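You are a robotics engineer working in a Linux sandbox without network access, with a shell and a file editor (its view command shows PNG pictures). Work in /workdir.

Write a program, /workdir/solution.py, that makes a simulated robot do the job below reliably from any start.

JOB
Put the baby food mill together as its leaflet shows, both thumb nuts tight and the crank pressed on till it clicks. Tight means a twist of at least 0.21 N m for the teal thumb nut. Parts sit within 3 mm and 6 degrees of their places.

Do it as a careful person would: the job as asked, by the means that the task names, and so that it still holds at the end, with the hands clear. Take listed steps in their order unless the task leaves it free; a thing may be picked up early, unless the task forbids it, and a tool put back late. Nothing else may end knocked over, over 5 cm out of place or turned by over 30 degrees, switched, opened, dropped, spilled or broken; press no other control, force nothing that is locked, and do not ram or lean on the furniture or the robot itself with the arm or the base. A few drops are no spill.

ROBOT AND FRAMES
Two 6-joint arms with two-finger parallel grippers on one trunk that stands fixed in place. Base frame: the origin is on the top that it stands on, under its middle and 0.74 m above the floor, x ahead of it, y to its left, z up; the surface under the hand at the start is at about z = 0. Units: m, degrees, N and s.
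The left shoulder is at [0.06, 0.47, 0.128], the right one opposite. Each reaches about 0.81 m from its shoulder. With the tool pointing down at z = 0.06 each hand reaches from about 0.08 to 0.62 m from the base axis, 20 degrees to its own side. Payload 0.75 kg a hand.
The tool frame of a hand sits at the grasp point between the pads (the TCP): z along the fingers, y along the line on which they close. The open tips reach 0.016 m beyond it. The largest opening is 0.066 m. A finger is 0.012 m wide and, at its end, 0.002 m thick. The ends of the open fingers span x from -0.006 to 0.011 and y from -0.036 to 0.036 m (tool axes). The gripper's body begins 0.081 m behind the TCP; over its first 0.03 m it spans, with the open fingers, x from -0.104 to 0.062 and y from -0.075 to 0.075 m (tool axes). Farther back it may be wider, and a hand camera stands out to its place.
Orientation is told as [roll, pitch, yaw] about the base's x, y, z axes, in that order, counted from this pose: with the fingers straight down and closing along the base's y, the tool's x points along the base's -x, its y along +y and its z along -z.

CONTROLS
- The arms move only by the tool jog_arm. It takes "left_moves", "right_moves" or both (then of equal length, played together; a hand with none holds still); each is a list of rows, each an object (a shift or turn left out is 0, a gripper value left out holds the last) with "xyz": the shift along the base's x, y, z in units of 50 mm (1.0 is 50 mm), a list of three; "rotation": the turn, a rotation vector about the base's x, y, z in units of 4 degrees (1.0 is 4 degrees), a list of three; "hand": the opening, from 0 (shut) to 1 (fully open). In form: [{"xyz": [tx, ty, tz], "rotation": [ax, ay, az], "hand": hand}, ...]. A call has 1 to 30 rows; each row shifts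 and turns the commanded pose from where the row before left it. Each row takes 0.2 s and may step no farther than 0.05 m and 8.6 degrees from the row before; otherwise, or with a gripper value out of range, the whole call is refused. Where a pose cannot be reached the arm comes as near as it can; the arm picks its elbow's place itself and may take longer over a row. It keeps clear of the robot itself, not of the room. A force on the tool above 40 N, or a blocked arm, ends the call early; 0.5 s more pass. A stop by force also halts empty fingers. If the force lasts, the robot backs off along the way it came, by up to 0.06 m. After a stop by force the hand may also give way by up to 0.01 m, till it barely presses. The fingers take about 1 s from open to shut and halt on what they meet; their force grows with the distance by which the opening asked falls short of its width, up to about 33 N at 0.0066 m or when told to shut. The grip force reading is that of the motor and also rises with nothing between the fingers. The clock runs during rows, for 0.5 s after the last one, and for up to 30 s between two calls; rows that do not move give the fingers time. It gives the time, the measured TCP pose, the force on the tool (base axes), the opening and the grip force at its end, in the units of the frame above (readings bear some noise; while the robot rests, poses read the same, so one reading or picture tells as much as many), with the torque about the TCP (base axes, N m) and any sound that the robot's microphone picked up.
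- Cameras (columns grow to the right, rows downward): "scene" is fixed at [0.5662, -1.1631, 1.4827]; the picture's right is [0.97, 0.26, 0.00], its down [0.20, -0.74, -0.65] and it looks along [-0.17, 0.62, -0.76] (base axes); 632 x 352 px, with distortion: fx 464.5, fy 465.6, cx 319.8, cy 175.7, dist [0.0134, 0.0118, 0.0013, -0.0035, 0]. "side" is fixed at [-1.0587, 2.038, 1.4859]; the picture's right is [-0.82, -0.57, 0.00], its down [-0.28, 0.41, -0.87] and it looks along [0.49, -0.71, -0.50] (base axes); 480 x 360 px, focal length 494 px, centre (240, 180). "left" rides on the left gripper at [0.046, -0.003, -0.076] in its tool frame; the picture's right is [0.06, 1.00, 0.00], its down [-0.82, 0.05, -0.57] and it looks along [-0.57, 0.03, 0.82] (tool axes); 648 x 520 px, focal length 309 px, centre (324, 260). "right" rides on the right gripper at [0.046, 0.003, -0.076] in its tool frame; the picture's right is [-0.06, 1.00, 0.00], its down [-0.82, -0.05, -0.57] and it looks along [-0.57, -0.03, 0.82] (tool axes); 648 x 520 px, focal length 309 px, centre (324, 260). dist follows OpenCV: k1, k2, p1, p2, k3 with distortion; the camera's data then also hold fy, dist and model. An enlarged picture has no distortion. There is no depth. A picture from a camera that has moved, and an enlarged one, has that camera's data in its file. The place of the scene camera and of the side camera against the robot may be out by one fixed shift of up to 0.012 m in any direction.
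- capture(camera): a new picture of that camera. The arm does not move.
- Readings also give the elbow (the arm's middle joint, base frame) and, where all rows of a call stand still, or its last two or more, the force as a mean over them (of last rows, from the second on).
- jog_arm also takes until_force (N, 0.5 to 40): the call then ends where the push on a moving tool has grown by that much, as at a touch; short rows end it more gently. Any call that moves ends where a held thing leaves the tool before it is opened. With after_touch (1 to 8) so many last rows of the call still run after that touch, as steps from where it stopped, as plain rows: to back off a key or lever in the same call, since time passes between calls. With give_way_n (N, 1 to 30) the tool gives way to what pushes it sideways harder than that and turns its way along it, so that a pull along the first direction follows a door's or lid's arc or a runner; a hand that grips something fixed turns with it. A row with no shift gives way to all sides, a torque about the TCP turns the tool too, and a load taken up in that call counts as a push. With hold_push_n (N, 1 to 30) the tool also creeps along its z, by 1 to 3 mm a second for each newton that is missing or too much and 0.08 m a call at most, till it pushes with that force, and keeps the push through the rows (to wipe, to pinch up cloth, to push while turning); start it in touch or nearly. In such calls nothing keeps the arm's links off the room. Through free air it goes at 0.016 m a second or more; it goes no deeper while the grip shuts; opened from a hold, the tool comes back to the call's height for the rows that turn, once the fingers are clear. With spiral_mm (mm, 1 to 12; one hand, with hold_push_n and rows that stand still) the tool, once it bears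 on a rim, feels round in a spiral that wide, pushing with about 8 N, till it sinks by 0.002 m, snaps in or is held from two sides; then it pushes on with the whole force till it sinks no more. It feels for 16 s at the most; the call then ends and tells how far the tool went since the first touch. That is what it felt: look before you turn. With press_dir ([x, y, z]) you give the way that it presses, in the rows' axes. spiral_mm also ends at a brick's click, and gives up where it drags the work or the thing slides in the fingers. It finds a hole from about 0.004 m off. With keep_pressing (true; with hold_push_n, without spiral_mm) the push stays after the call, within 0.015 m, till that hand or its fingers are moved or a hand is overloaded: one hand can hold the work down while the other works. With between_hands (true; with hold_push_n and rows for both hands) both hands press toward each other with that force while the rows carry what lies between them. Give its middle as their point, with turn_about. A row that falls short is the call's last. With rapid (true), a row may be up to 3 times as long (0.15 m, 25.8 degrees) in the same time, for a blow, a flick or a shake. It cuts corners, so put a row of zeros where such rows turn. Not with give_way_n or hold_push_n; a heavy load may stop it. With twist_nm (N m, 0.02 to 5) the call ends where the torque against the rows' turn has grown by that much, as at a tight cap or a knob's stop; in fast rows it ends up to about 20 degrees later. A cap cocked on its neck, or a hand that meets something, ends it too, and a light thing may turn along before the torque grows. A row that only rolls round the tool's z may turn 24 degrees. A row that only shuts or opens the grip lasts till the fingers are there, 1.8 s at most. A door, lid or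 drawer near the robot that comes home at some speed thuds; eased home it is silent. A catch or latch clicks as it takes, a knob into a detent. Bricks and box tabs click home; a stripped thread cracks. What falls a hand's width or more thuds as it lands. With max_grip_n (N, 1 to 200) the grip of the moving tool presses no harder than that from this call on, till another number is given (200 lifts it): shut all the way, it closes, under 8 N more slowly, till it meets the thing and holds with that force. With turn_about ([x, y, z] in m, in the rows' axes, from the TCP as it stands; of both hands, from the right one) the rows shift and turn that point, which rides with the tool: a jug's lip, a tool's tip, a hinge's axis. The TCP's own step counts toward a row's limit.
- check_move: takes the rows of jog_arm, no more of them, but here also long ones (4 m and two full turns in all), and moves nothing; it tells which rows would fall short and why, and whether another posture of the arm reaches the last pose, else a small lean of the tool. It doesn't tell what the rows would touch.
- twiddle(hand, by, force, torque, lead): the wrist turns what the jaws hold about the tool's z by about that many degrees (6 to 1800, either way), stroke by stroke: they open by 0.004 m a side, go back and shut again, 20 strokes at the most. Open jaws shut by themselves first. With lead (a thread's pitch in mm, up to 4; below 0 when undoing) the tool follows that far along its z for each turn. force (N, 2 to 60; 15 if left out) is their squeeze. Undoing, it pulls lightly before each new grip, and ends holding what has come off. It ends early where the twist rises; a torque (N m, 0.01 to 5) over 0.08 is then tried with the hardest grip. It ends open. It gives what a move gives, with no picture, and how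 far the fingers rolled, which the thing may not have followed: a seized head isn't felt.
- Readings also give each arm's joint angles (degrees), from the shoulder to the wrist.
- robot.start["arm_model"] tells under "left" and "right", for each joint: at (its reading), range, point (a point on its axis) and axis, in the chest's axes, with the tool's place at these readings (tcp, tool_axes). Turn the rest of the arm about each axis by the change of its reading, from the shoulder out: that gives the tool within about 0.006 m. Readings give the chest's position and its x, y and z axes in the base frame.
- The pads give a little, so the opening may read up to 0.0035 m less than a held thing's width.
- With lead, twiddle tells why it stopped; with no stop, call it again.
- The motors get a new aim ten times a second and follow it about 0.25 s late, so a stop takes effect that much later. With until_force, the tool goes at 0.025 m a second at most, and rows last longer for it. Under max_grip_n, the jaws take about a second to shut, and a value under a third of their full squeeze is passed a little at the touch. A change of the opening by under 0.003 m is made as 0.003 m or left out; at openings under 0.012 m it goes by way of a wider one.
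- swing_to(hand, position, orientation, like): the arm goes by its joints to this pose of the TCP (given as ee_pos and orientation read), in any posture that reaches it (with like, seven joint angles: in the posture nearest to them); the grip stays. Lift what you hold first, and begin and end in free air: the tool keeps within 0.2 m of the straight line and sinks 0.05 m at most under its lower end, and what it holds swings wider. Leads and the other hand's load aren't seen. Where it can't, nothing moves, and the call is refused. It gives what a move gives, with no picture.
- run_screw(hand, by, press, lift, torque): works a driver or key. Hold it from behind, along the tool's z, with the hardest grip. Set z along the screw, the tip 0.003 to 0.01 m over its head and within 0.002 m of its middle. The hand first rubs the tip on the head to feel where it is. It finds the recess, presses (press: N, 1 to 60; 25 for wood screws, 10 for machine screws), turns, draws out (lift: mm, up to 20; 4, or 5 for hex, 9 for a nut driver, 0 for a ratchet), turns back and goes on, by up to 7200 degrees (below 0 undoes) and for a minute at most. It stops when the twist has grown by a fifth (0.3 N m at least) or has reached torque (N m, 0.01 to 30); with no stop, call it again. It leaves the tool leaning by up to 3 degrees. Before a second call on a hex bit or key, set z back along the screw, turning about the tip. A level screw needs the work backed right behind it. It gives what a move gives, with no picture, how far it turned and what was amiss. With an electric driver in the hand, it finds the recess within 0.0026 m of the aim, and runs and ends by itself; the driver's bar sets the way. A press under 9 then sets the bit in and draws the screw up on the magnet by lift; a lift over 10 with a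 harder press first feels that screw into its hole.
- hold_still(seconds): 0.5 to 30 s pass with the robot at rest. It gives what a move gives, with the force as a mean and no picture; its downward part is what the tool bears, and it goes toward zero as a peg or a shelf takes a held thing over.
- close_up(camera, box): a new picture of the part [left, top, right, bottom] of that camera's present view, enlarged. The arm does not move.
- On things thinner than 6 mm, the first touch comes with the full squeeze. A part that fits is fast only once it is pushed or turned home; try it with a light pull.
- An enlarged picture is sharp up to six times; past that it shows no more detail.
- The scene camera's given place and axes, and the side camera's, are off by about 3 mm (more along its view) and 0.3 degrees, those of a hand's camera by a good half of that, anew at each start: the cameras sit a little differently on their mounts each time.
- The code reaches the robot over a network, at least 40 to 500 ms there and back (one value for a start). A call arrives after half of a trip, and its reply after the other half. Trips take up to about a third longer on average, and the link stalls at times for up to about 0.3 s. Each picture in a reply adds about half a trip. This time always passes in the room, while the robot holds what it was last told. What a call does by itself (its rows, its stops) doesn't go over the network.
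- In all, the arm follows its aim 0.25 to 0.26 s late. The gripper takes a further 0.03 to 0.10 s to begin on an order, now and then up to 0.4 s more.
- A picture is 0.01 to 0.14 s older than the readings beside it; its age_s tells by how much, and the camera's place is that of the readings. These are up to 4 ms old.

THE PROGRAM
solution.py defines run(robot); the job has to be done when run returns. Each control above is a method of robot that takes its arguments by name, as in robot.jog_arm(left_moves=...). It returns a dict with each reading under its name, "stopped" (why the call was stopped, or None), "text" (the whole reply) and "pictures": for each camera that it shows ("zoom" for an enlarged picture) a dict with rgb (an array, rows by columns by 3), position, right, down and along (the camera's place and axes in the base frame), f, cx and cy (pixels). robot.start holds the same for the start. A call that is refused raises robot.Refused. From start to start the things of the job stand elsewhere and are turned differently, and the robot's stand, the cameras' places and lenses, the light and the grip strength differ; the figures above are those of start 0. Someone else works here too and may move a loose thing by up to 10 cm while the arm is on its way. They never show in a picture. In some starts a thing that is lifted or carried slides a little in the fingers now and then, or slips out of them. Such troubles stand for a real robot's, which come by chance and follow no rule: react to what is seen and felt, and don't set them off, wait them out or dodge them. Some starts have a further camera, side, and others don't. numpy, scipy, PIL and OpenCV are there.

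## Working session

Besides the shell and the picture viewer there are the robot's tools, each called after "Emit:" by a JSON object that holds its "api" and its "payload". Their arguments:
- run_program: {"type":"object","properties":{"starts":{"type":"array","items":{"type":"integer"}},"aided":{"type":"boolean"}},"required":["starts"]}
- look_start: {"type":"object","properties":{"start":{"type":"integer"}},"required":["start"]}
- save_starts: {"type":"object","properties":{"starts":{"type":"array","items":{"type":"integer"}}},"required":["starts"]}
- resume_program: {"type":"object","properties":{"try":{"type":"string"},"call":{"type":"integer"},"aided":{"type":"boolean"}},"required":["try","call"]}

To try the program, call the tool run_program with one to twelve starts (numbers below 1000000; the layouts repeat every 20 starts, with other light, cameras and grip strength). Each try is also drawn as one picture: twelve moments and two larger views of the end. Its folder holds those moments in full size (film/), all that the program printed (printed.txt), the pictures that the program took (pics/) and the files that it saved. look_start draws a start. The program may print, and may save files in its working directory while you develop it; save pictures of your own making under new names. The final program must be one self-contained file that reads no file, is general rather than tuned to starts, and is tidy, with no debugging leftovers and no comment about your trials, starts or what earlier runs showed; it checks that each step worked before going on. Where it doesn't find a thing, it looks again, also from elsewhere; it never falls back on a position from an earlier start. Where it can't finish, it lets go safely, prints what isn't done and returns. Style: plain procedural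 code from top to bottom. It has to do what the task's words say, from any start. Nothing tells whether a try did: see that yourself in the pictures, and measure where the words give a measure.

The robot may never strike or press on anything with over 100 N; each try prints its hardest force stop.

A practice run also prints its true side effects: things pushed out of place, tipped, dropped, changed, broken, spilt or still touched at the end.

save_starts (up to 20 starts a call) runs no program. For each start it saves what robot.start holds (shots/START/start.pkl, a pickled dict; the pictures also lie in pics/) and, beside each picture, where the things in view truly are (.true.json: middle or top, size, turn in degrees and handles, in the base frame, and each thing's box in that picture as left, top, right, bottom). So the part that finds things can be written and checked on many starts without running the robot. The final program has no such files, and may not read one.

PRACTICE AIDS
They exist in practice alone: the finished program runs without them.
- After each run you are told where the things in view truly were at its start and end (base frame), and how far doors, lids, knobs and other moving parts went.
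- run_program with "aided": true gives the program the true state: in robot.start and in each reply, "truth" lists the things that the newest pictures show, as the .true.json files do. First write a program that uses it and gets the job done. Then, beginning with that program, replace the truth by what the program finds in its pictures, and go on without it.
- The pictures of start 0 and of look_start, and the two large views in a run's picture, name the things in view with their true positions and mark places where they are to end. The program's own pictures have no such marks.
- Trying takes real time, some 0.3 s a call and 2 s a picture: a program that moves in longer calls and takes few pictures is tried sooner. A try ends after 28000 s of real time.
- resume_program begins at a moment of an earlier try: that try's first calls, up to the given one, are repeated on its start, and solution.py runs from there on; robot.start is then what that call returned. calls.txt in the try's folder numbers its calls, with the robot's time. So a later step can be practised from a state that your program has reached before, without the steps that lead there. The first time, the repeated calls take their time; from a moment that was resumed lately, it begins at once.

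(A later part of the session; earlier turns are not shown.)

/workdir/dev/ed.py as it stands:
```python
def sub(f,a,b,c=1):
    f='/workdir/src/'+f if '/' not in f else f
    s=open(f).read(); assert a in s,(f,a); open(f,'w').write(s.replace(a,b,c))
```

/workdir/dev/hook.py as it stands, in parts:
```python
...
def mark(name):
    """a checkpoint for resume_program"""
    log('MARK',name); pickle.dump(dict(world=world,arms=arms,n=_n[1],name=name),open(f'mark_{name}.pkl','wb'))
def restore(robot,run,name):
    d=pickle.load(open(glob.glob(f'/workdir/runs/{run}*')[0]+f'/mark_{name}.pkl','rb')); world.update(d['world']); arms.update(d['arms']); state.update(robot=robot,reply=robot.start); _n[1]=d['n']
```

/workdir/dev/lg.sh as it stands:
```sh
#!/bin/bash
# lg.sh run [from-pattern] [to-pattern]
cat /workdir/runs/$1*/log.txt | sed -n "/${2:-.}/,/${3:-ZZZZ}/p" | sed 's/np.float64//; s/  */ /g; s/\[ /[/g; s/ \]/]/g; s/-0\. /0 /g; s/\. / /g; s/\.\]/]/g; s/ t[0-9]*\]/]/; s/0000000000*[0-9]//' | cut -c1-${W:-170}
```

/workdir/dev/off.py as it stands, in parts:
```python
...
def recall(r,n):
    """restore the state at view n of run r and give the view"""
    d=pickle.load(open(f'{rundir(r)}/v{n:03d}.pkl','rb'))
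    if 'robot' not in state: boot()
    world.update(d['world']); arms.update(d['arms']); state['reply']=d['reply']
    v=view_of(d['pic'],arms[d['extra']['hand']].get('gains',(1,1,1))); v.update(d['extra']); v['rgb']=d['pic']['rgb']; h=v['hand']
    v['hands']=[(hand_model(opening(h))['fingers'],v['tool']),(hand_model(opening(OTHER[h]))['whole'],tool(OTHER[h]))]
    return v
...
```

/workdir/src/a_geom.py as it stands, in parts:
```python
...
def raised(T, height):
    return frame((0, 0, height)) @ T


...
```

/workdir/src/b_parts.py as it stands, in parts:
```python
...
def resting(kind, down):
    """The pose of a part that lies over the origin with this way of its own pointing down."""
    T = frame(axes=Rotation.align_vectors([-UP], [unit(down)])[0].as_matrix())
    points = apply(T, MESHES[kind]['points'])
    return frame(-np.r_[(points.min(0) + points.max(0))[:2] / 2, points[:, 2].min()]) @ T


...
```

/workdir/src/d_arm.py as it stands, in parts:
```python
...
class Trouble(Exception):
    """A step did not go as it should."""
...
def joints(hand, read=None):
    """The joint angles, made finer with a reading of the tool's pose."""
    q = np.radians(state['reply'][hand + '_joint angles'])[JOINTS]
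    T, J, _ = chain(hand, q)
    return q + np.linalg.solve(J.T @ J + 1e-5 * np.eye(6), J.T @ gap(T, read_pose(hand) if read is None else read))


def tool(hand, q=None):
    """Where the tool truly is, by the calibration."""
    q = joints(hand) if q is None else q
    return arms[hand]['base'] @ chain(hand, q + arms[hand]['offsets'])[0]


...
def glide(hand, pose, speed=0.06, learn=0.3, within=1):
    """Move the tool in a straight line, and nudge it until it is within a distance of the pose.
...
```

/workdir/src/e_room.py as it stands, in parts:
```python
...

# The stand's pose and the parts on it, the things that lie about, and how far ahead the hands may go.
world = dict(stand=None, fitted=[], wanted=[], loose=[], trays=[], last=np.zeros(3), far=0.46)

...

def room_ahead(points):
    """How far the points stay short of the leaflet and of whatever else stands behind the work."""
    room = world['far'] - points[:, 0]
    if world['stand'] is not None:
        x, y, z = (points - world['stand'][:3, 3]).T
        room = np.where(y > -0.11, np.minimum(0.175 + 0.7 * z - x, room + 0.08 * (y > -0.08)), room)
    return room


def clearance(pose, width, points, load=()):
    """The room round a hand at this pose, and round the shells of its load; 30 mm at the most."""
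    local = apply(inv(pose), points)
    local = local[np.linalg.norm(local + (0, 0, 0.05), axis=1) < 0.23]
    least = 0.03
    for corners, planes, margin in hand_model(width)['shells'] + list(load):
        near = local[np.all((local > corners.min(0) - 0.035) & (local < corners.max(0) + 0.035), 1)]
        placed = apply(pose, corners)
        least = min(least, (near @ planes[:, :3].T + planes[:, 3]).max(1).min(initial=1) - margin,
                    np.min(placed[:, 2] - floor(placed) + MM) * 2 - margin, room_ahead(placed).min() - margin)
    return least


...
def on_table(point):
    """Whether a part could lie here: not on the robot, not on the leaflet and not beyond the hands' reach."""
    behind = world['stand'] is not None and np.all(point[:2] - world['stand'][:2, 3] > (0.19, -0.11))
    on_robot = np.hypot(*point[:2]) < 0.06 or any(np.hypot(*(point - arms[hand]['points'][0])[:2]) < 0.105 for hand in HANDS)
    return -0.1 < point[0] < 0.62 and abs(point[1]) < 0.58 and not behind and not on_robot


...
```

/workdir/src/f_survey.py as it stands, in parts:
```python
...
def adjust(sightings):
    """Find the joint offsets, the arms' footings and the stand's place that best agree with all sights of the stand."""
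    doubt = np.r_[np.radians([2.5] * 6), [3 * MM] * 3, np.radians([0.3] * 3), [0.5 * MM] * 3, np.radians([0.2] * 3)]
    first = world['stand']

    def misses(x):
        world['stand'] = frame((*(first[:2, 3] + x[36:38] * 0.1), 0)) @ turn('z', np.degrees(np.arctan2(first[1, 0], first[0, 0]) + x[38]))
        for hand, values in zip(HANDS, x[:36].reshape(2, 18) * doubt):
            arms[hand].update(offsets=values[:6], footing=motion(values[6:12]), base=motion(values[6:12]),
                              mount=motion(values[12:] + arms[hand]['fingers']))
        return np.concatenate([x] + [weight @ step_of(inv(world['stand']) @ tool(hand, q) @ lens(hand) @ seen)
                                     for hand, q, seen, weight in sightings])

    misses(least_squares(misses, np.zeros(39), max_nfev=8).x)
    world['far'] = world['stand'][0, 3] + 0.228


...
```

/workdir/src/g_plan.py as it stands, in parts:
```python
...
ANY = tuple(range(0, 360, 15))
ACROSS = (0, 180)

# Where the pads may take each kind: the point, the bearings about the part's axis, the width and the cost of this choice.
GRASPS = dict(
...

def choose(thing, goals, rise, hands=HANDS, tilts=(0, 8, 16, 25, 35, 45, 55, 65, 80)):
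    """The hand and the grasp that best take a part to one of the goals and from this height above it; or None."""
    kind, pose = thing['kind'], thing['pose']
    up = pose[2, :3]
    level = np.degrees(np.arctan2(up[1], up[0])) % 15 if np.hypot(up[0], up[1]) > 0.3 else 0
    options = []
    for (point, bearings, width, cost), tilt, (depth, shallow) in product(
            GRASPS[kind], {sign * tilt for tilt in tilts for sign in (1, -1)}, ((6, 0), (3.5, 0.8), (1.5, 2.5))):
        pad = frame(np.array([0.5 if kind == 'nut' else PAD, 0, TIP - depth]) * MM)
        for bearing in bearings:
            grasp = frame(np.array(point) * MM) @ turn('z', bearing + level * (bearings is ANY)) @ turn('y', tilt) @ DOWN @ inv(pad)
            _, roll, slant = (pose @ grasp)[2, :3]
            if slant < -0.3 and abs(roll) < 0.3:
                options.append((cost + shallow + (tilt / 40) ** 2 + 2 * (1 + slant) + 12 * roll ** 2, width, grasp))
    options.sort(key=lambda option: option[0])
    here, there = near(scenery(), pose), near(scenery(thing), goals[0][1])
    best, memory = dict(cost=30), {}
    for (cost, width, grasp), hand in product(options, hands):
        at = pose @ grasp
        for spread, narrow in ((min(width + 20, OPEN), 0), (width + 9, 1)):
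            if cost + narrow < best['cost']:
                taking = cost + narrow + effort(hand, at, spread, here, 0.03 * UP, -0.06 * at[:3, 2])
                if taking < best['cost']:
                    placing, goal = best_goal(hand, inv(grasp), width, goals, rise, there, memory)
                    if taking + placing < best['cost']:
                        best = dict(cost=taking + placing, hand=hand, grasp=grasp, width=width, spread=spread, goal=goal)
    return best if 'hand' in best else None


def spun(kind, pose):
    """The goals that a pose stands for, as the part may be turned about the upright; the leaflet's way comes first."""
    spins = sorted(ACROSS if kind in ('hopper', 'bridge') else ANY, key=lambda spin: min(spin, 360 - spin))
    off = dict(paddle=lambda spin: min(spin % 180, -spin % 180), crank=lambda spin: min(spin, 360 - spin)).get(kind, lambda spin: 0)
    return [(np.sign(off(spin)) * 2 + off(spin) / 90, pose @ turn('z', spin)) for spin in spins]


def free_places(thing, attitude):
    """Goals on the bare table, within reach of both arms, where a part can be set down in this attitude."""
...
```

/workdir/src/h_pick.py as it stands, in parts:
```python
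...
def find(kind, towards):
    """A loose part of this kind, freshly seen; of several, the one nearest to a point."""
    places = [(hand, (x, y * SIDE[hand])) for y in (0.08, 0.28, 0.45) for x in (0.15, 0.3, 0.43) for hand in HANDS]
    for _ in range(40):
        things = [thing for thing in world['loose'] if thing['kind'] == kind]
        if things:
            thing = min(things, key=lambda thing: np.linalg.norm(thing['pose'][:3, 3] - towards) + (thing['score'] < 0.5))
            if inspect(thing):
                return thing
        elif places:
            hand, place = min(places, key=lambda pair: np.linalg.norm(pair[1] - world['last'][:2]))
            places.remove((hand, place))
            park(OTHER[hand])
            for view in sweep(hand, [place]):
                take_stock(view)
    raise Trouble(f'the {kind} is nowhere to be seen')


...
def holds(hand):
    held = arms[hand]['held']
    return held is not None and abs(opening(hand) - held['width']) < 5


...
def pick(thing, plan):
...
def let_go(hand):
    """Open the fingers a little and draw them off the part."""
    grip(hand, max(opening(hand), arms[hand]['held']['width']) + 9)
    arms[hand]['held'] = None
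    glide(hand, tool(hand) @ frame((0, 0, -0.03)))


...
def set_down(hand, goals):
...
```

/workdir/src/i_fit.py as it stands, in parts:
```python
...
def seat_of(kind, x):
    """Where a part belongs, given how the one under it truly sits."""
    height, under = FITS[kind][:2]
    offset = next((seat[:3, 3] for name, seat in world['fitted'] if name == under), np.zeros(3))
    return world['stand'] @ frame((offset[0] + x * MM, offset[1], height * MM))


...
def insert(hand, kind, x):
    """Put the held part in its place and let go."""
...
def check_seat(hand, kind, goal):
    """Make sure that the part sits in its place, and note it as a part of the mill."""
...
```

View /workdir/dev/m.png

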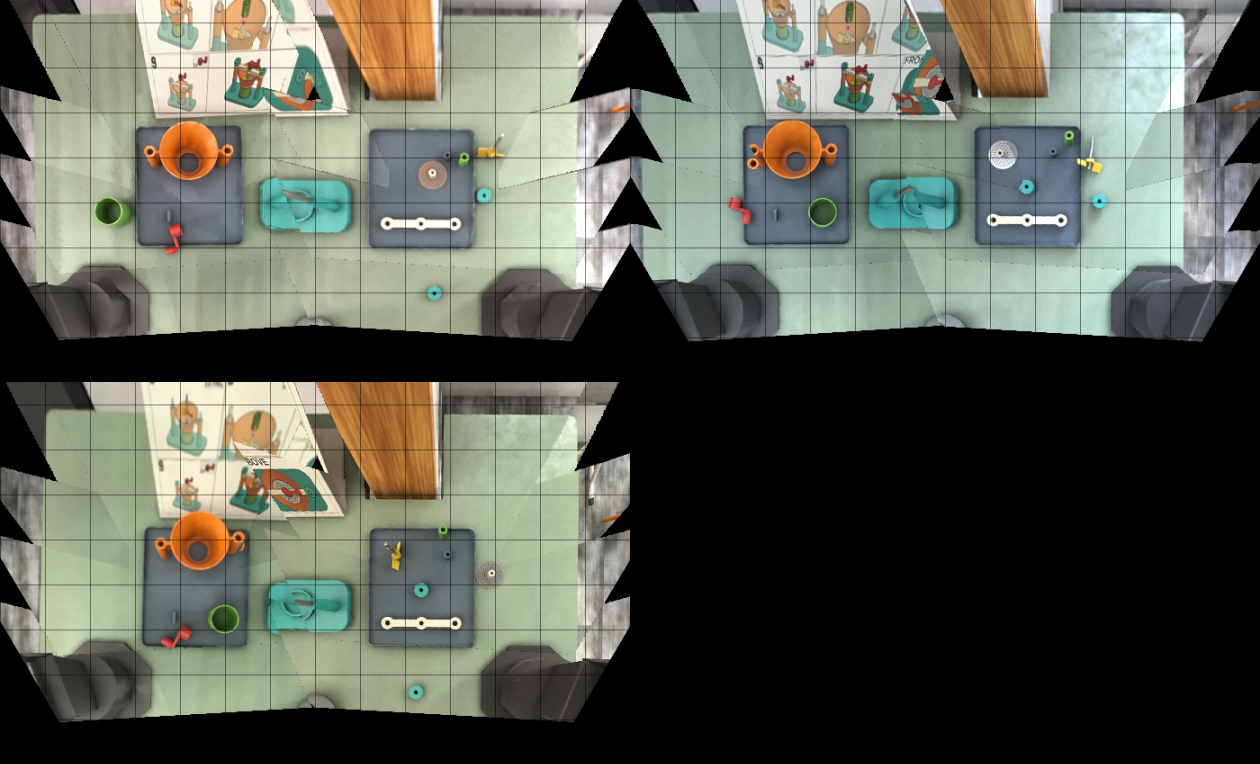

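```bash
cd /workdir; python - <<'E'
exec(open('/workdir/dev/ed.py').read())
s=open('/workdir/src/e_room.py').read()
a=s.index('def room_ahead'); b=s.index('def clearance')
s=s[:a]+'''def room_ahead(points):
    """How far the points stay short of the leaflet and the pillar, which stand behind the work."""
    if world['stand'] is None:
        return 0.46 - points[:, 0]
    x, y, z = (points - world['stand'][:3, 3]).T
    leaflet = np.max([0.18 + 0.7 * z - x, -0.11 - y, y - 0.36], 0)
    return np.minimum(leaflet, np.max([0.23 - x, -0.31 - y, y + 0.1], 0))


'''+s[b:]
open('/workdir/src/e_room.py','w').write(s)
sub('e_room.py',", far=0.46)",")")
sub('e_room.py',"# The stand's pose and the parts on it, the things that lie about, and how far ahead the hands may go.","# The stand's pose and the parts on it, the kinds still wanted, the things that lie about and where the last part was seen.")
sub('e_room.py',"np.all(point[:2] - world['stand'][:2, 3] > (0.19, -0.11))","room_ahead(np.array([point * (1, 1, 0)]))[0] < 0")
sub('f_survey.py',"    world['far'] = world['stand'][0, 3] + 0.228\n","")
sub('h_pick.py',"(thing['score'] < 0.5))","max(0, 0.75 - thing['score']) * 3)")
E
cat > src/k_job.py <<'E'


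# ---------------------------------------------------------------- the job

def fetch(kind, x):
    """Take a part so that it can be put in its place, by way of the table if need be. Gives the hand that holds it."""
    for _ in range(3):
        thing = find(kind, seat_of(kind, x)[:3, 3])
        plan = choose(thing, spun(kind, seat_of(kind, x)), FITS[kind][2] * MM, tilts=(0,) if kind == 'nut' else TILTS)
        if plan is None or plan['cost'] > 12:
            down = -thing['pose'][2, :3] if kind in ('paddle', 'crank') else -UP
            goals = free_places(thing, resting(kind, down))
            detour = choose(thing, goals, 0.03) if goals else None
            if detour:
                pick(thing, detour)
                set_down(detour['hand'], goals)
                continue
        if plan:
            pick(thing, plan)
            return plan['hand']
    raise Trouble(f'no hand finds a way to take the {kind}')


def recover():
    """Get the hands empty and clear after a step has failed."""
    for hand in HANDS:
        held = arms[hand]['held']
        if held and holds(hand):
            glide(hand, raised(tool(hand), 0.03), learn=0)
            thing = dict(kind=held['kind'], pose=tool(hand) @ held['grip'])
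            set_down(hand, free_places(thing, resting(held['kind'], -UP)))
        elif held:
            world['last'] = tool(hand)[:3, 3]
            let_go(hand)


def put_on(kind, x):
    for _ in range(6):
        try:
            hand = fetch(kind, x)
            goal = insert(hand, kind, x)
            check_seat(hand, kind, goal)
            return
        except Trouble as trouble:
            print(f'Trying again: {trouble}.')
            recover()
    raise Trouble(f'the {kind} could not be put in its place')
E
python - <<'E'
exec(open('/workdir/dev/ed.py').read())
sub('g_plan.py',"hands=HANDS, tilts=(0, 8, 16, 25, 35, 45, 55, 65, 80)):","tilts=TILTS):")
sub('g_plan.py',"product(options, hands)","product(options, HANDS)")
sub('g_plan.py',"ACROSS = (0, 180)\n","ACROSS = (0, 180)\nTILTS = (0, 8, 16, 25, 35, 45, 55, 65, 80)\n")
E
cat > solution.py <<'E'
exec(open('/workdir/dev/hook.py').read())
def run(robot):
    try: job(robot)
    except Trouble as e: print(e)
def job(robot):
    restore(robot,'019','sieve')
    for kind in ('sieve','paddle','sleeve','bridge'):
        mark(kind)
        world['wanted']=list(KINDS)[list(KINDS).index(kind):]
        put_on(kind,0)
    mark('nut')
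E
sed -n 120,126p runs/019_start0/calls.txt | cut -c1-150
```

```text
120 237.3 s close_up
121 239.0 s jog_arm
122 240.9 s jog_arm
123 241.4 s capture
124 242.1 s close_up
125 246.6 s jog_arm
126 251.8 s jog_arm
```

Emit:
{"api": "resume_program", "payload": {"try": "019_start0", "call": 124}}

```text
start 0: the program ran to its end; ended at 460 s after 120 calls; force stops 0; side effects: mill spacer is still touched; picture: runs/020_start0/film.png
truly, at the start (base frame, m): food mill stand middle [0.295, 0.07, 0.077], turned -90.0 degrees; green catch cup middle [0.27, 0.27, 0.028], turned -90.0 degrees; orange mill hopper middle [0.385, 0.325, 0.033], turned -90.0 degrees; sieve disc middle [0.342, -0.337, 0.009], turned 27.0 degrees; yellow mill paddle middle [0.407, -0.293, 0.042], turned -91.0 degrees; green spacer sleeve middle [0.343, -0.248, 0.016], turned 99.0 degrees; cream mill bridge middle [0.26, -0.185, 0.01], turned -90.0 degrees; teal thumb nut middle [0.33, -0.185, 0.012], turned -90.0 degrees; teal thumb nut middle [0.08, -0.212, 0.008], turned -130.0 degrees; red mill crank middle [0.228, 0.437, 0.017], turned 125.0 degrees; paddle tray middle [0.335, -0.185, 0.01], turned -90.0 degrees; hopper tray middle [0.335, 0.325, 0.01], turned -90.0 degrees; food mill leaflet middle [0.599, 0.223, 0.133], turned -88.0 degrees
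truly, at the end (base frame, m): food mill stand middle [0.295, 0.07, 0.077], turned -90.0 degrees; green catch cup middle [0.295, 0.07, 0.042], turned -91.0 degrees; orange mill hopper middle [0.295, 0.071, 0.101], turned -90.0 degrees; sieve disc middle [0.295, 0.072, 0.088], turned 91.0 degrees; yellow mill paddle middle [0.295, 0.072, 0.121], turned -90.0 degrees; green spacer sleeve middle [0.294, 0.072, 0.181], turned 126.0 degrees; cream mill bridge middle [0.26, -0.185, 0.01], turned -90.0 degrees; teal thumb nut middle [0.33, -0.185, 0.012], turned -90.0 degrees; teal thumb nut middle [0.08, -0.212, 0.008], turned -130.0 degrees; red mill crank middle [0.228, 0.437, 0.017], turned 125.0 degrees; hopper tray middle [0.335, 0.325, 0.01], turned -90.0 degrees; food mill leaflet middle [0.599, 0.223, 0.133], turned -88.0 degrees; paddle tray middle [0.335, -0.185, 0.01], turned -90.0 degrees
Trying again: the sieve is not where it was.
Trying again: the right arm is at the end of its reach.
the right arm is at the end of its reach
```

```bash
cd /workdir; ls runs | tail -1; dev/lg.sh 020
```

```text
020_start0
[c124 v0] MARK sieve
[c127 v1] inspect sieve True 0.72 [346 -339 8] up [-0.01 0 1]
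[c127 v1] choose sieve ('right', (5.1), 'w', 14, 34, 'tilt', 16, [0.4, 0.2, 10.6])
[c128 v1] grip r 34 -> 34.1 0.0
[c130 v2] !! sharpen the sieve is not where it was
[c132 v3] inspect sieve True 0.84 [301 -376 8] up [-0.01 0 1]
[c132 v3] choose sieve ('right', (5.1), 'w', 14, 34, 'tilt', 16, [0.4, 0.1, 10.6])
[c133 v3] grip r 34 -> 34.1 0.1
[c135 v4] sharpen 0.88 [301.6 -376.1 7.7] [-0.01 0 1]
[c136 v4] glide r [1 0.2 0.1 -0.1 0 0.1] F [0 0 1]
[c137 v5] sharpen 0.88 [302.2 -375.9 7.6] [-0.03 0 1]
[c141 v5] glide r [-0.5 -0.7 1 -0.2 -0.2 -0.1] F [1 2 -1]
[c142 v5] grip r 0 -> 12.5 33.2
[c143 v5] glide r [3.8 0.7 3.9 0.2 -0.4 -0.2] F [0 -2 -2]
[c144 v6] load 0.86 slid [1.2 0.5 -0.3 0.3 0.9 -0.1] at [444.3 1.4 25.5 -2.5 1.3 91.4]
[c146 v7] load 0.88 slid [1.6 0.1 -1.1 -0.6 -2 0.5] at [1.5 -2.7 131.5 2.1 1.1 149.9]
[c149 v9] register r 0.88 [-0.9 0.1 -0.4 -0.1 0.2 0.2]
[c150 v10] load 0.78 slid [0 -0.4 -0.2 0.3 -1 0] at [2.2 -2.4 132.6 3.3 0.4 149.6]
[c154 v10] glide r [-0.7 -1.3 -3 -0.5 0.1 0] F [3 3 -0]
[c156 v12] load 0.68 slid [-0.9 -0.2 0.4 -1.1 2.3 0.1] at [-1.8 -0.1 100.6 -2.4 1.2 149.6]
[c157 v12] glide r [-1 0.4 6.9 0.3 -0.2 0.2] F [3 6 -0]
[c158 v13] register r 0.92 [0.6 -0.2 -0.5 0 -0.6 -0.1]
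[c159 v14] load 0.58 slid [0.5 0 0.3 0.2 -1.4 -0] at [0.4 0.4 83.7 2.1 0.1 149.4]
[c163 v14] glide r [0.5 0 0.8 0.2 -0.1 -0.1] F [-2 -4 -0]
[c165 v16] register l 0.72 [0.9 -0.1 -0.2 0 0 0]
[c165 v16] load 0.67 slid [-0.7 0.6 -0.1 0.4 1.1 0.1] at [-0.6 -1.6 89.8 -2.2 -0.5 149.3]
[c166 v16] glide r [0.7 -1.5 0.6 0.1 -0.1 -0.1] F [-1 -3 -1]
[c167 v16] glide r [-0.6 -2 -0.8 -0.2 0 -0.2] F [-2 -3 -1]
[c169 v18] register l 0.77 [-0.9 0 0.1 0 -0.1 0.1]
[c169 v18] load 0.5 slid [0.5 0.3 -0.2 1 1.4 -0.4] at [-0.1 -0.4 79.2 -1.3 -1.1 149.6]
[c170 v18] grip r 23 -> 23.5 0.0
[c171 v18] glide r [0.1 -1.5 -0.1 -0.3 0.1 0] F [2 5 0]
[c173 v20] seat sieve 0.63 [-0.04 -0.13 78.77 -1.14 -0.65 149.13]
[c173 v20] MARK paddle
[c176 v21] inspect paddle True 0.88 [410 -295 41] up [0.01 -0.02 1]
[c176 v21] choose paddle ('right', (0.9), 'w', 8, 28, 'tilt', 16, [1.2, -1.2, 39.2])
[c177 v21] grip r 28 -> 28.299999999999997 0.0
[c179 v22] sharpen 0.93 [410.5 -295 41.3] [0.01 -0.01 1]
[c180 v22] glide r [0.7 -0.4 -2 -0.2 0.1 0.1] F [0 -1 0]
[c181 v23] sharpen 0.95 [410.4 -294.7 41.2] [0.01 -0.01 1]
[c183 v23] glide r [-0.3 -0.6 0.3 -0.1 0 0] F [-1 0 -2]
[c184 v23] grip r 0 -> 6.5 32.9
[c185 v23] glide r [0.5 0.5 1.5 0.1 -0.1 0.2] F [0 -1 -1]
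[c186 v24] load 0.95 slid [-1.2 0.1 -0.1 0 -0.7 -0.1] at [362 114.2 31.8 1.3 -1.7 179.2]
[c188 v25] load 0.95 slid [-0.1 0 -0.9 0.2 0.4 0.1] at [1.7 0.1 141.4 0.3 -0.1 -180]
[c192 v28] register l 0.84 [-0.9 0.4 0.3 0 0 -0]
[c192 v28] load 0.91 slid [0.3 0.2 -0.4 0 -0.3 -0] at [2.5 -0.3 142.3 0.7 -0.5 179.9]
[c196 v28] glide r [0.2 0.2 -0.6 0 0 0.2] F [0 -2 -1]
[c198 v30] load 0.76 slid [-0.5 -0.6 0.3 -0.4 1 0.5] at [0.2 -0.3 108.1 -0.4 1.8 179.3]
[c202 v30] glide r [0.8 0.1 1.7 0.1 0 -0] F [4 8 1]
[c204 v32] load 0.75 slid [0.1 0.5 -1.7 0.3 -0.6 -0.2] at [0.2 -1.2 99.4 -0.1 -1 179.5]
[c205 v32] glide r [0.9 -1.7 0.3 0 -0.2 -0.2] F [1 5 -0]
[c206 v32] glide r [0.4 -0.8 -1.2 -0.2 0 -0.1] F [1 3 0]
[c207 v32] glide r [0.3 -1.1 -3.3 -0.3 0 -0.1] F [-2 -4 -2]
[c208 v32] glide r [0.2 -0.9 0.9 0.1 0 0.2] F [3 5 2]
[c209 v33] register r 0.79 [-0.9 0.1 -0.1 -0.3 0.5 0]
[c210 v34] load 0.73 slid [0.2 0.2 2.1 -0.2 0.2 -0] at [-0.6 -0.5 98.1 -0.9 0 179.3]
[c211 v34] glide r [0.7 -1.4 2.1 0 0 0] F [2 3 0]
[c212 v34] glide r [1 -0.2 0.8 0.2 0 -0.1] F [0 -2 1]
[c213 v34] glide r [1 -0.4 -1.3 0 -0.2 -0.1] F [-1 -3 -1]
[c215 v36] load 0.63 slid [0.1 -0.2 -0.7 0 -1 0] at [-0.6 -0.9 82.6 0.6 -1.3 179.3]
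[c216 v36] grip r 17 -> 16.6 0.1
[c217 v36] glide r [0.1 0.3 -2.5 -0.3 0.1 -0] F [-1 -2 -1]
[c219 v38] seat paddle 0.53 [-0.78 -0.94 82.34 -0.2 -0.92 178.93]
[c219 v38] MARK sleeve
[c222 v39] inspect sleeve True 0.96 [347 -250 16] up [0.01 0.01 1]
[c222 v39] choose sleeve ('right', (0.8), 'w', 18, 38, 'tilt', 16, [1.4, 0.8, 9.2])
[c223 v39] grip r 38 -> 37.4 0.0
[c225 v40] sharpen 1.0 [347.3 -249.8 15.9] [0.02 0.01 1]
[c226 v40] glide r [-1 -1.7 -2.1 0 0.1 0.1] F [0 -1 0]
[c227 v41] sharpen 1.0 [347.4 -249.8 16] [0.02 0 1]
[c231 v41] glide r [0.6 0.5 1.4 0.1 0 0] F [0 1 0]
[c232 v41] grip r 0 -> 15.8 32.9
[c233 v41] glide r [1.7 0.5 2.5 0.1 -0.4 0.2] F [-2 -1 -1]
[c234 v42] load 1.0 slid [-2.6 -0.1 2.1 -0.3 2.2 -0.6] at [317.7 51 29.5 -2.1 0.6 93.7]
[c236 v43] load 0.98 slid [0.3 0.2 -0.2 -0.3 0.3 -0.6] at [-1.4 -3.1 180.1 -0.5 0.1 120.8]
[c238 v44] register l 0.63 [-1.8 1 0.2 -0.2 -0.2 0.2]
[c239 v45] register r 0.85 [-1.5 -0.3 -0.1 -0.4 0.4 0.1]
[c240 v46] load 0.9 slid [1.9 -0.2 -3.1 -0.4 -5.7 1.5] at [0.7 -4.1 183.1 6.2 0.4 119.3]
[c242 v46] glide r [1.4 0.1 -7.4 -0.5 0.2 -0.2] F [-3 -7 -3]
[c244 v48] load 0.84 slid [0.3 -0.3 -0.4 -0.4 -2 1.1] at [-0.9 -2.5 169.3 2.8 0.7 118.5]
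[c244 v48] !! glide the right arm is at the end of its reach
[c244 v48] !! glide the right arm is at the end of its reach
```

```bash
cd /workdir/dev; cat > r5.py <<'E'
exec(open('/workdir/dev/off.py').read())
for n in (7,10,12,14,16,18,25,30,32,34,36,43,46,48):
    recall(20,n); q=joints('right'); c=arms['right']['command']
    print(n,np.degrees(q).round(1),'cmd-q',np.degrees(c-q).round(2),'lag0',np.degrees(lag('right',q,0)).round(2),'fric',np.degrees(lag('right',q,1)-lag('right',q,0)).round(2))
E
python r5.py
```

```text
7 [ 64.9  39.   47.2   4.7  78.8 -10.3] cmd-q [-0.1  -1.29 -1.56 -0.08  0.71  0.17] lag0 [-0.01 -1.05 -0.54  0.01 -0.03 -0.04] fric [0.12 0.86 0.41 0.14 0.15 0.08]
10 [ 64.9  38.8  47.3   4.7  78.7 -10.3] cmd-q [-0.08 -1.15 -1.73 -0.11  0.84  0.21] lag0 [-0.01 -1.05 -0.54  0.01 -0.03 -0.04] fric [0.12 0.86 0.41 0.14 0.15 0.08]
12 [ 65.   42.   47.4   4.   77.3 -10.3] cmd-q [ 0.07 -1.06 -0.84 -0.16  0.15 -0.04] lag0 [ 0.   -1.07 -0.78  0.02  0.09 -0.03] fric [0.12 0.88 0.4  0.14 0.15 0.08]
14 [ 65.1  39.7  55.    3.5  70.5 -10.2] cmd-q [ 0.13 -1.49 -1.26 -0.07  0.66 -0.08] lag0 [ 0.04 -1.19 -0.92 -0.01  0.26 -0.04] fric [0.12 0.86 0.41 0.13 0.15 0.08]
16 [65.4 41.4 50.5  3.1 75.1 -9.8] cmd-q [ 0.08 -0.51 -0.74  0.02  0.14  0.24] lag0 [ 0.05 -1.12 -0.97 -0.01  0.2  -0.02] fric [0.12 0.87 0.4  0.13 0.15 0.08]
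18 [ 65.   40.2  55.1   4.   70.  -10.6] cmd-q [ 0.06 -1.51 -0.13 -0.11 -0.08  0.15] lag0 [ 0.05 -1.11 -0.97 -0.    0.2  -0.02] fric [0.12 0.87 0.41 0.13 0.15 0.08]
25 [67.8 43.3 31.7 -4.7 91.5 22. ] cmd-q [ 0.15 -0.28 -1.73 -0.2   0.59  0.22] lag0 [ 0.02 -1.04 -0.94 -0.09  0.25 -0.06] fric [0.12 0.87 0.39 0.14 0.15 0.08]
30 [67.9 42.  40.6 -4.6 84.3 23. ] cmd-q [ 0.03 -0.82 -0.82 -0.11  0.31  0.18] lag0 [ 0.02 -1.01 -1.11 -0.09  0.34 -0.03] fric [0.12 0.87 0.4  0.14 0.15 0.08]
32 [68.4 40.6 45.4 -5.7 80.5 23.9] cmd-q [ 0.15 -1.9  -1.07 -0.31  0.49 -0.13] lag0 [ 0.04 -1.12 -0.93 -0.12  0.2  -0.03] fric [0.12 0.87 0.4  0.14 0.15 0.08]
34 [68.1 41.5 43.5 -5.  81.8 23.7] cmd-q [-0.03 -1.47 -0.47 -0.06 -0.01 -0.28] lag0 [ 0.04 -1.13 -0.93 -0.11  0.2  -0.03] fric [0.12 0.87 0.4  0.14 0.15 0.08]
36 [67.9 40.3 48.8 -4.7 77.2 24. ] cmd-q [-0.   -1.16 -0.59 -0.3  -0.13  0.07] lag0 [ 0.04 -1.12 -0.94 -0.11  0.2  -0.03] fric [0.12 0.87 0.41 0.14 0.15 0.08]
43 [67.2 38.  40.  -1.5 85.1  7.7] cmd-q [-0.22 -1.2  -0.26 -0.01 -0.33 -0.23] lag0 [-0.02 -0.99 -0.85 -0.01  0.11 -0.15] fric [0.12 0.85 0.4  0.13 0.15 0.08]
46 [67.2 38.  39.9 -1.5 85.1  7.6] cmd-q [-0.2  -1.24 -0.14 -0.02 -0.4  -0.2 ] lag0 [-0.02 -0.99 -0.85 -0.01  0.11 -0.15] fric [0.12 0.85 0.4  0.13 0.15 0.08]
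48 [66.9 46.2 26.6 -0.9 94.7  6.8] cmd-q [-0.24  0.64 -3.05 -0.12  1.13  0.01] lag0 [-0.06 -0.61 -1.13 -0.02  0.62 -0.12] fric [0.12 0.89 0.39 0.13 0.15 0.08]
```

```bash
cd /workdir; ls; ls src dev; wc -l src/*.py; cat solution.py; cat src/a_geom.py src/b_parts.py
```

```text
dev
pics
runs
shots
solution.py
src
start0
dev:
a1.py
base.py
dv.py
ed.py
g1.py
g2.py
g3.py
g4.py
hook.py
k1.py
k2.py
k3.py
k4.py
k5.py
kin.pkl
lg.sh
m.png
m2.png
mont.py
o1.txt
o2.txt
off.py
pv.py
r1.py
r2.py
r3.py
r4.py
r5.py
s1.py
s2.py
s3.py
s4.py
t2.py
truth.py

src:
a_geom.py
b_parts.py
c_vision.py
d_arm.py
e_room.py
f_survey.py
g_plan.py
h_pick.py
i_fit.py
k_job.py
  151 src/a_geom.py
   95 src/b_parts.py
  193 src/c_vision.py
  178 src/d_arm.py
  254 src/e_room.py
  144 src/f_survey.py
  100 src/g_plan.py
  133 src/h_pick.py
  130 src/i_fit.py
   47 src/k_job.py
 1425 total
exec(open('/workdir/dev/hook.py').read())
def run(robot):
    try: job(robot)
    except Trouble as e: print(e)
def job(robot):
    restore(robot,'019','sieve')
    for kind in ('sieve','paddle','sleeve','bridge'):
        mark(kind)
        world['wanted']=list(KINDS)[list(KINDS).index(kind):]
        put_on(kind,0)
    mark('nut')
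from functools import lru_cache
from itertools import product

import cv2
import numpy as np
from scipy.optimize import least_squares
from scipy.spatial import ConvexHull
from scipy.spatial.transform import Rotation

MM = 0.001
UP = np.array([0.0, 0.0, 1.0])


# ---------------------------------------------------------------- rigid motions

def frame(position=(0, 0, 0), axes=None):
    T = np.eye(4)
    T[:3, 3] = position
    if axes is not None:
        T[:3, :3] = axes
    return T


def turn(axis, degrees):
    vector = np.eye(3)['xyz'.index(axis)] if isinstance(axis, str) else unit(axis)
    return frame(axes=cv2.Rodrigues(vector * np.radians(degrees))[0])


def unit(vector):
    vector = np.asarray(vector, float)
    return vector / np.maximum(np.linalg.norm(vector, axis=-1, keepdims=True), 1e-12)


def inv(T):
    return frame(-T[:3, :3].T @ T[:3, 3], T[:3, :3].T)


def apply(T, points):
    return np.asarray(points, float) @ T[:3, :3].T + T[:3, 3]


def motion(step):
    """The transform of a small step: a shift and a rotation vector."""
    return frame(step[:3], cv2.Rodrigues(np.array(step[3:], float))[0])


def step_of(T):
    return np.r_[T[:3, 3], Rotation.from_matrix(T[:3, :3]).as_rotvec()]


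def gap(A, B):
    """Shift and rotation vector, in base axes, that lead from pose A to pose B."""
    return np.r_[B[:3, 3] - A[:3, 3], Rotation.from_matrix(B[:3, :3] @ A[:3, :3].T).as_rotvec()]


def nudged(T, step):
    return frame(T[:3, 3] + step[:3], motion(step)[:3, :3] @ T[:3, :3])


def raised(T, height):
    return frame((0, 0, height)) @ T


def angle(a, b):
    return np.degrees(np.arccos(np.clip(unit(a) @ unit(b), -1, 1)))


# ---------------------------------------------------------------- meshes, drawn in millimetres

COLOURS = ['other', 'teal', 'green', 'orange', 'yellow', 'red', 'cream', 'steel', 'tray', 'finger']


def lathe(colour, profile, x=0.0, sides=32):
    """A solid of revolution; its (radius, height) profile climbs the outer wall."""
    around = np.arange(sides) * 2 * np.pi / sides
    ring = np.c_[np.cos(around), np.sin(around)] * (1 + np.pi ** 2 / (3 * sides ** 2))
    points = np.vstack([np.c_[ring * r + (x, 0), np.full(sides, z)] for r, z in profile])
    faces = []
    for i in range(len(profile)):
        j = (i + 1) % len(profile)
        for k in range(sides):
            m = (k + 1) % sides
            if profile[i][0] > 0:
                faces.append((i * sides + k, i * sides + m, j * sides + m))
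            if profile[j][0] > 0:
                faces.append((i * sides + k, j * sides + m, j * sides + k))
    return points, np.array(faces), colour


def hull(colour, points):
    """The convex solid round the points."""
    points = np.array(points, float)
    shell = ConvexHull(points)
    faces = shell.simplices.copy()
    a, b, c = points[faces.T]
    inward = np.sum(np.cross(b - a, c - a) * shell.equations[:, :3], 1) < 0
    faces[inward] = faces[inward, ::-1]
    return points, faces, colour


def box(colour, xs, ys, zs, T=np.eye(4)):
    return hull(colour, apply(T, [(x, y, z) for x in xs for y in ys for z in zs]))


def slab(colour, half_x, half_y, corner, zs):
    """A plate with rounded corners."""
    arc = np.radians(np.linspace(0, 90, 7))
    return hull(colour, [(sx * (half_x - corner + corner * np.cos(a)), sy * (half_y - corner + corner * np.sin(a)), z)
                         for a in arc for sx in (-1, 1) for sy in (-1, 1) for z in zs])


def solid(*pieces):
    """One mesh of several pieces, with its edges and the two faces at each."""
    points, faces, colours, edges, sides = [], [], [], [], []
    for P, F, colour in pieces:
        _, first, same = np.unique(np.round(P, 4) + 0.0, axis=0, return_index=True, return_inverse=True)
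        F = first[same.ravel()][F] + len(points)
        met = {}
        for k, face in enumerate(F, len(faces)):
            for a, b in zip(face, np.roll(face, 1)):
                if (b, a) in met:
                    edges.append((a, b))
                    sides.append((k, met[b, a]))
                met[a, b] = k
        points += list(P * MM)
        faces += list(F)
        colours += [COLOURS.index(colour)] * len(F)
    points, faces, edges, sides = map(np.array, (points, faces, edges, sides))
    a, b, c = points[faces.T]
    normals = unit(np.cross(b - a, c - a))
    bend = np.sum(normals[sides[:, 0]] * normals[sides[:, 1]], 1)
    keep = bend < 0.9999
    return dict(points=points, faces=faces, colours=np.array(colours), normals=normals,
                edges=edges[keep], sides=sides[keep], crease=bend[keep] < 0.85)


def cloud_of(mesh, spacing=3 * MM):
    """Points all over the surface of a mesh."""
    points = []
    for a, b, c in mesh['points'][mesh['faces']]:
        count = int(max(np.linalg.norm(b - a), np.linalg.norm(c - a)) / spacing) + 1
        u, v = np.mgrid[:count + 1, :count + 1].reshape(2, -1, 1) / count
        points.append((a + u * (b - a) + v * (c - a))[(u + v)[:, 0] < 1.001])
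    points = np.vstack(points)
    return points[np.unique(np.round(points / spacing), axis=0, return_index=True)[1]]


def shell_of(points, margin):
    """The corners and planes of the convex hull, with the room to be left round it."""
    shell = ConvexHull(points)
    return points[shell.vertices], np.unique(np.round(shell.equations, 5), axis=0), margin


# ---------------------------------------------------------------- the mill and the hand

POST = 72
PAD = 3
TIP = 16
DOWN = frame(axes=np.diag([-1.0, 1.0, -1.0]))


def tube(colour, outer, bore, chamfer, bottom, top, x=0.0, sides=24):
    return lathe(colour, [(bore + chamfer, bottom), (outer, bottom), (outer, top), (bore + chamfer, top),
                          (bore, top - chamfer), (bore, bottom + chamfer)], x, sides)


MESHES = dict(
    stand=solid(slab('teal', 99.7, 54.8, 25, (4.5, 17.3)),
                lathe('teal', [(32.7, 17.5), (32.7, 23.8), (28.3, 23.8), (28.3, 17.5)], sides=40),
                *[lathe('teal', [(0, 17.3), (12.8, 17.3), (10, 79), (0, 79)], x, 20) for x in (-POST, POST)],
                *[lathe('steel', [(0, 79), (4.9, 79), (4.9, 139.5), (3.85, 140.5), (3.85, 152.5), (3, 154), (0, 154)], x, 16)
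                  for x in (-POST, POST)]),
    cup=solid(lathe('green', [(0, 0), (27, 0), (27, 48), (24.5, 48), (24.5, 3), (0, 3)], sides=40)),
    hopper=solid(lathe('orange', [(21.5, 0), (33.8, 0), (33.8, 9.3), (53.7, 56.1), (51.2, 57), (31.9, 12), (31.9, 6.6), (21.5, 6.6)], sides=48),
                 *[tube('orange', 10.4, 5.45, 2.2, 5, 57, x) for x in (-POST, POST)],
                 *[box('orange', (50 * s, 63 * s), (-3, 3), (34.5, 54.5)) for s in (-1, 1)]),
    sieve=solid(lathe('steel', [(0, 0), (31, 0), (31, 3), (0, 3)], sides=40),
                lathe('cream', [(0, 3), (7, 3), (7, 17), (4.5, 17), (3.4, 15.8), (3.4, 4), (0, 4)], sides=24)),
    paddle=solid(lathe('steel', [(0, 0), (2.2, 0), (3, 1), (3, 14), (4, 21), (4, 64), (3, 64.5), (3, 76), (0, 76)], sides=16),
                 lathe('yellow', [(0, 14), (9, 14), (9, 21), (0, 21)], sides=24),
                 *[box('yellow', (9, 28), (-1, 1), (-9, 9), turn('z', a) @ frame((0, 0, 10.6)) @ turn('x', 30)) for a in (0, 180)]),
    sleeve=solid(tube('green', 9, 4.4, 1.2, 0, 25)),
    bridge=solid(box('cream', (-62, -10), (-8, 8), (0, 12)), box('cream', (10, 62), (-8, 8), (0, 12)),
                 tube('cream', 13, 4.4, 2.3, 0, 12), *[tube('cream', 13, 5.5, 2.3, 0, 12, x) for x in (-POST, POST)]),
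    nut=solid(tube('teal', 14.5, 4.2, 0.8, 0, 16)),
    crank=solid(lathe('red', [(0, 15), (3.3, 15), (3.3, 1.5), (4.6, 0), (12.5, 0), (12.5, 23), (0, 23)], sides=28),
                box('red', (10, 39.8), (-4.6, 4.6), (16, 22)),
                lathe('red', [(0, 22), (6, 22), (8, 28), (8, 42), (5.9, 45), (0, 45)], 36, 20)))
TRAY_RIM = [box('tray', (-130, 130), (111 * s, 115 * s), (0, 10)) for s in (-1, 1)] + [
    box('tray', (126 * s, 130 * s), (-115, 115), (0, 10)) for s in (-1, 1)]
MESHES.update({'left tray': solid(*TRAY_RIM, box('tray', (-76, -54), (40, 46), (4, 20))),
               'right tray': solid(*TRAY_RIM, box('tray', (63, 77), (-62, -48), (4, 20)))})
TRAY_FLOOR = 4 * MM

# For each kind: its colour, whether it is round, and the ways (in its own axes) that may point down as it lies about.
KINDS = dict(
    stand=('teal', False, [(0, 0, -1)]),
    cup=('green', True, [(0, 0, -1), (1, 0, 0), (0, 0, 1)]),
    hopper=('orange', False, [(0, 0, -1), (0, 1, -0.4), (0, 0, 1)]),
    sieve=('steel', True, [(0, 0, -1), (14, 0, 24)]),
    paddle=('yellow', False, [(0, 0, -1), (0, 1, 0.12), (0, 1, -1.43), (1, 0.3, 0.4), (1, 0, -5)]),
    sleeve=('green', True, [(0, 0, -1), (1, 0, 0)]),
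    bridge=('cream', False, [(0, 0, -1), (0, 1, 0)]),
    nut=('teal', True, [(0, 0, -1), (1, 0, 0)]),
    crank=('red', False, [(0, 0, -1), (0.12, 1, 0), (0.12, -1, 0), (-0.5, 0, 1), (0.6, 0, -1)]))


@lru_cache(None)
def cloud(kind):
    return cloud_of(MESHES[kind])


def resting(kind, down):
    """The pose of a part that lies over the origin with this way of its own pointing down."""
    T = frame(axes=Rotation.align_vectors([-UP], [unit(down)])[0].as_matrix())
    points = apply(T, MESHES[kind]['points'])
    return frame(-np.r_[(points.min(0) + points.max(0))[:2] / 2, points[:, 2].min()]) @ T


def middle(kind, pose):
    points = MESHES[kind]['points']
    return apply(pose, (points.min(0) + points.max(0)) / 2)


def extent(kind):
    return np.linalg.norm(np.ptp(MESHES[kind]['points'], axis=0))


@lru_cache(None)
def hand_model(width):
    """A hand that is open by this many whole millimetres, in its tool frame: its meshes and its convex shells."""
    blades, roots = [], []
    for side in (1, -1):
        tip, knee, bump, root = ([(x, side * (width / 2 + y), z) for x in xs for y in ys] for xs, ys, z in (
            ((-2, 8), (0, 1.6), TIP), ((-19.7, 17.7), (5, 23.9), -33), ((-25, 27), (6.3, 27), -46), ((-22, 20), (8, 28), -81)))
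        blades.append(hull('finger', tip + knee))
        roots.append(hull('finger', knee + bump + root))
    body = [box('other', (-25, 25), (-75, 75), (-111, -81)), box('other', (-104, -20), (-23, 23), (-150, -94)),
            box('other', (-32, 32), (-35, 35), (-230, -111)), box('other', (20, 62), (-20, 20), (-111, -78))]
    shells = [shell_of(piece[0] * MM, margin * MM) for group, margin in ((blades, 0), (roots, 2), (body, 5)) for piece in group]
    return dict(blades=solid(*blades), fingers=solid(*blades, *roots), whole=solid(*blades, *roots, *body), shells=shells)


@lru_cache(None)
def hand_cloud():
    return cloud_of(hand_model(66)['whole'], 12 * MM)
```

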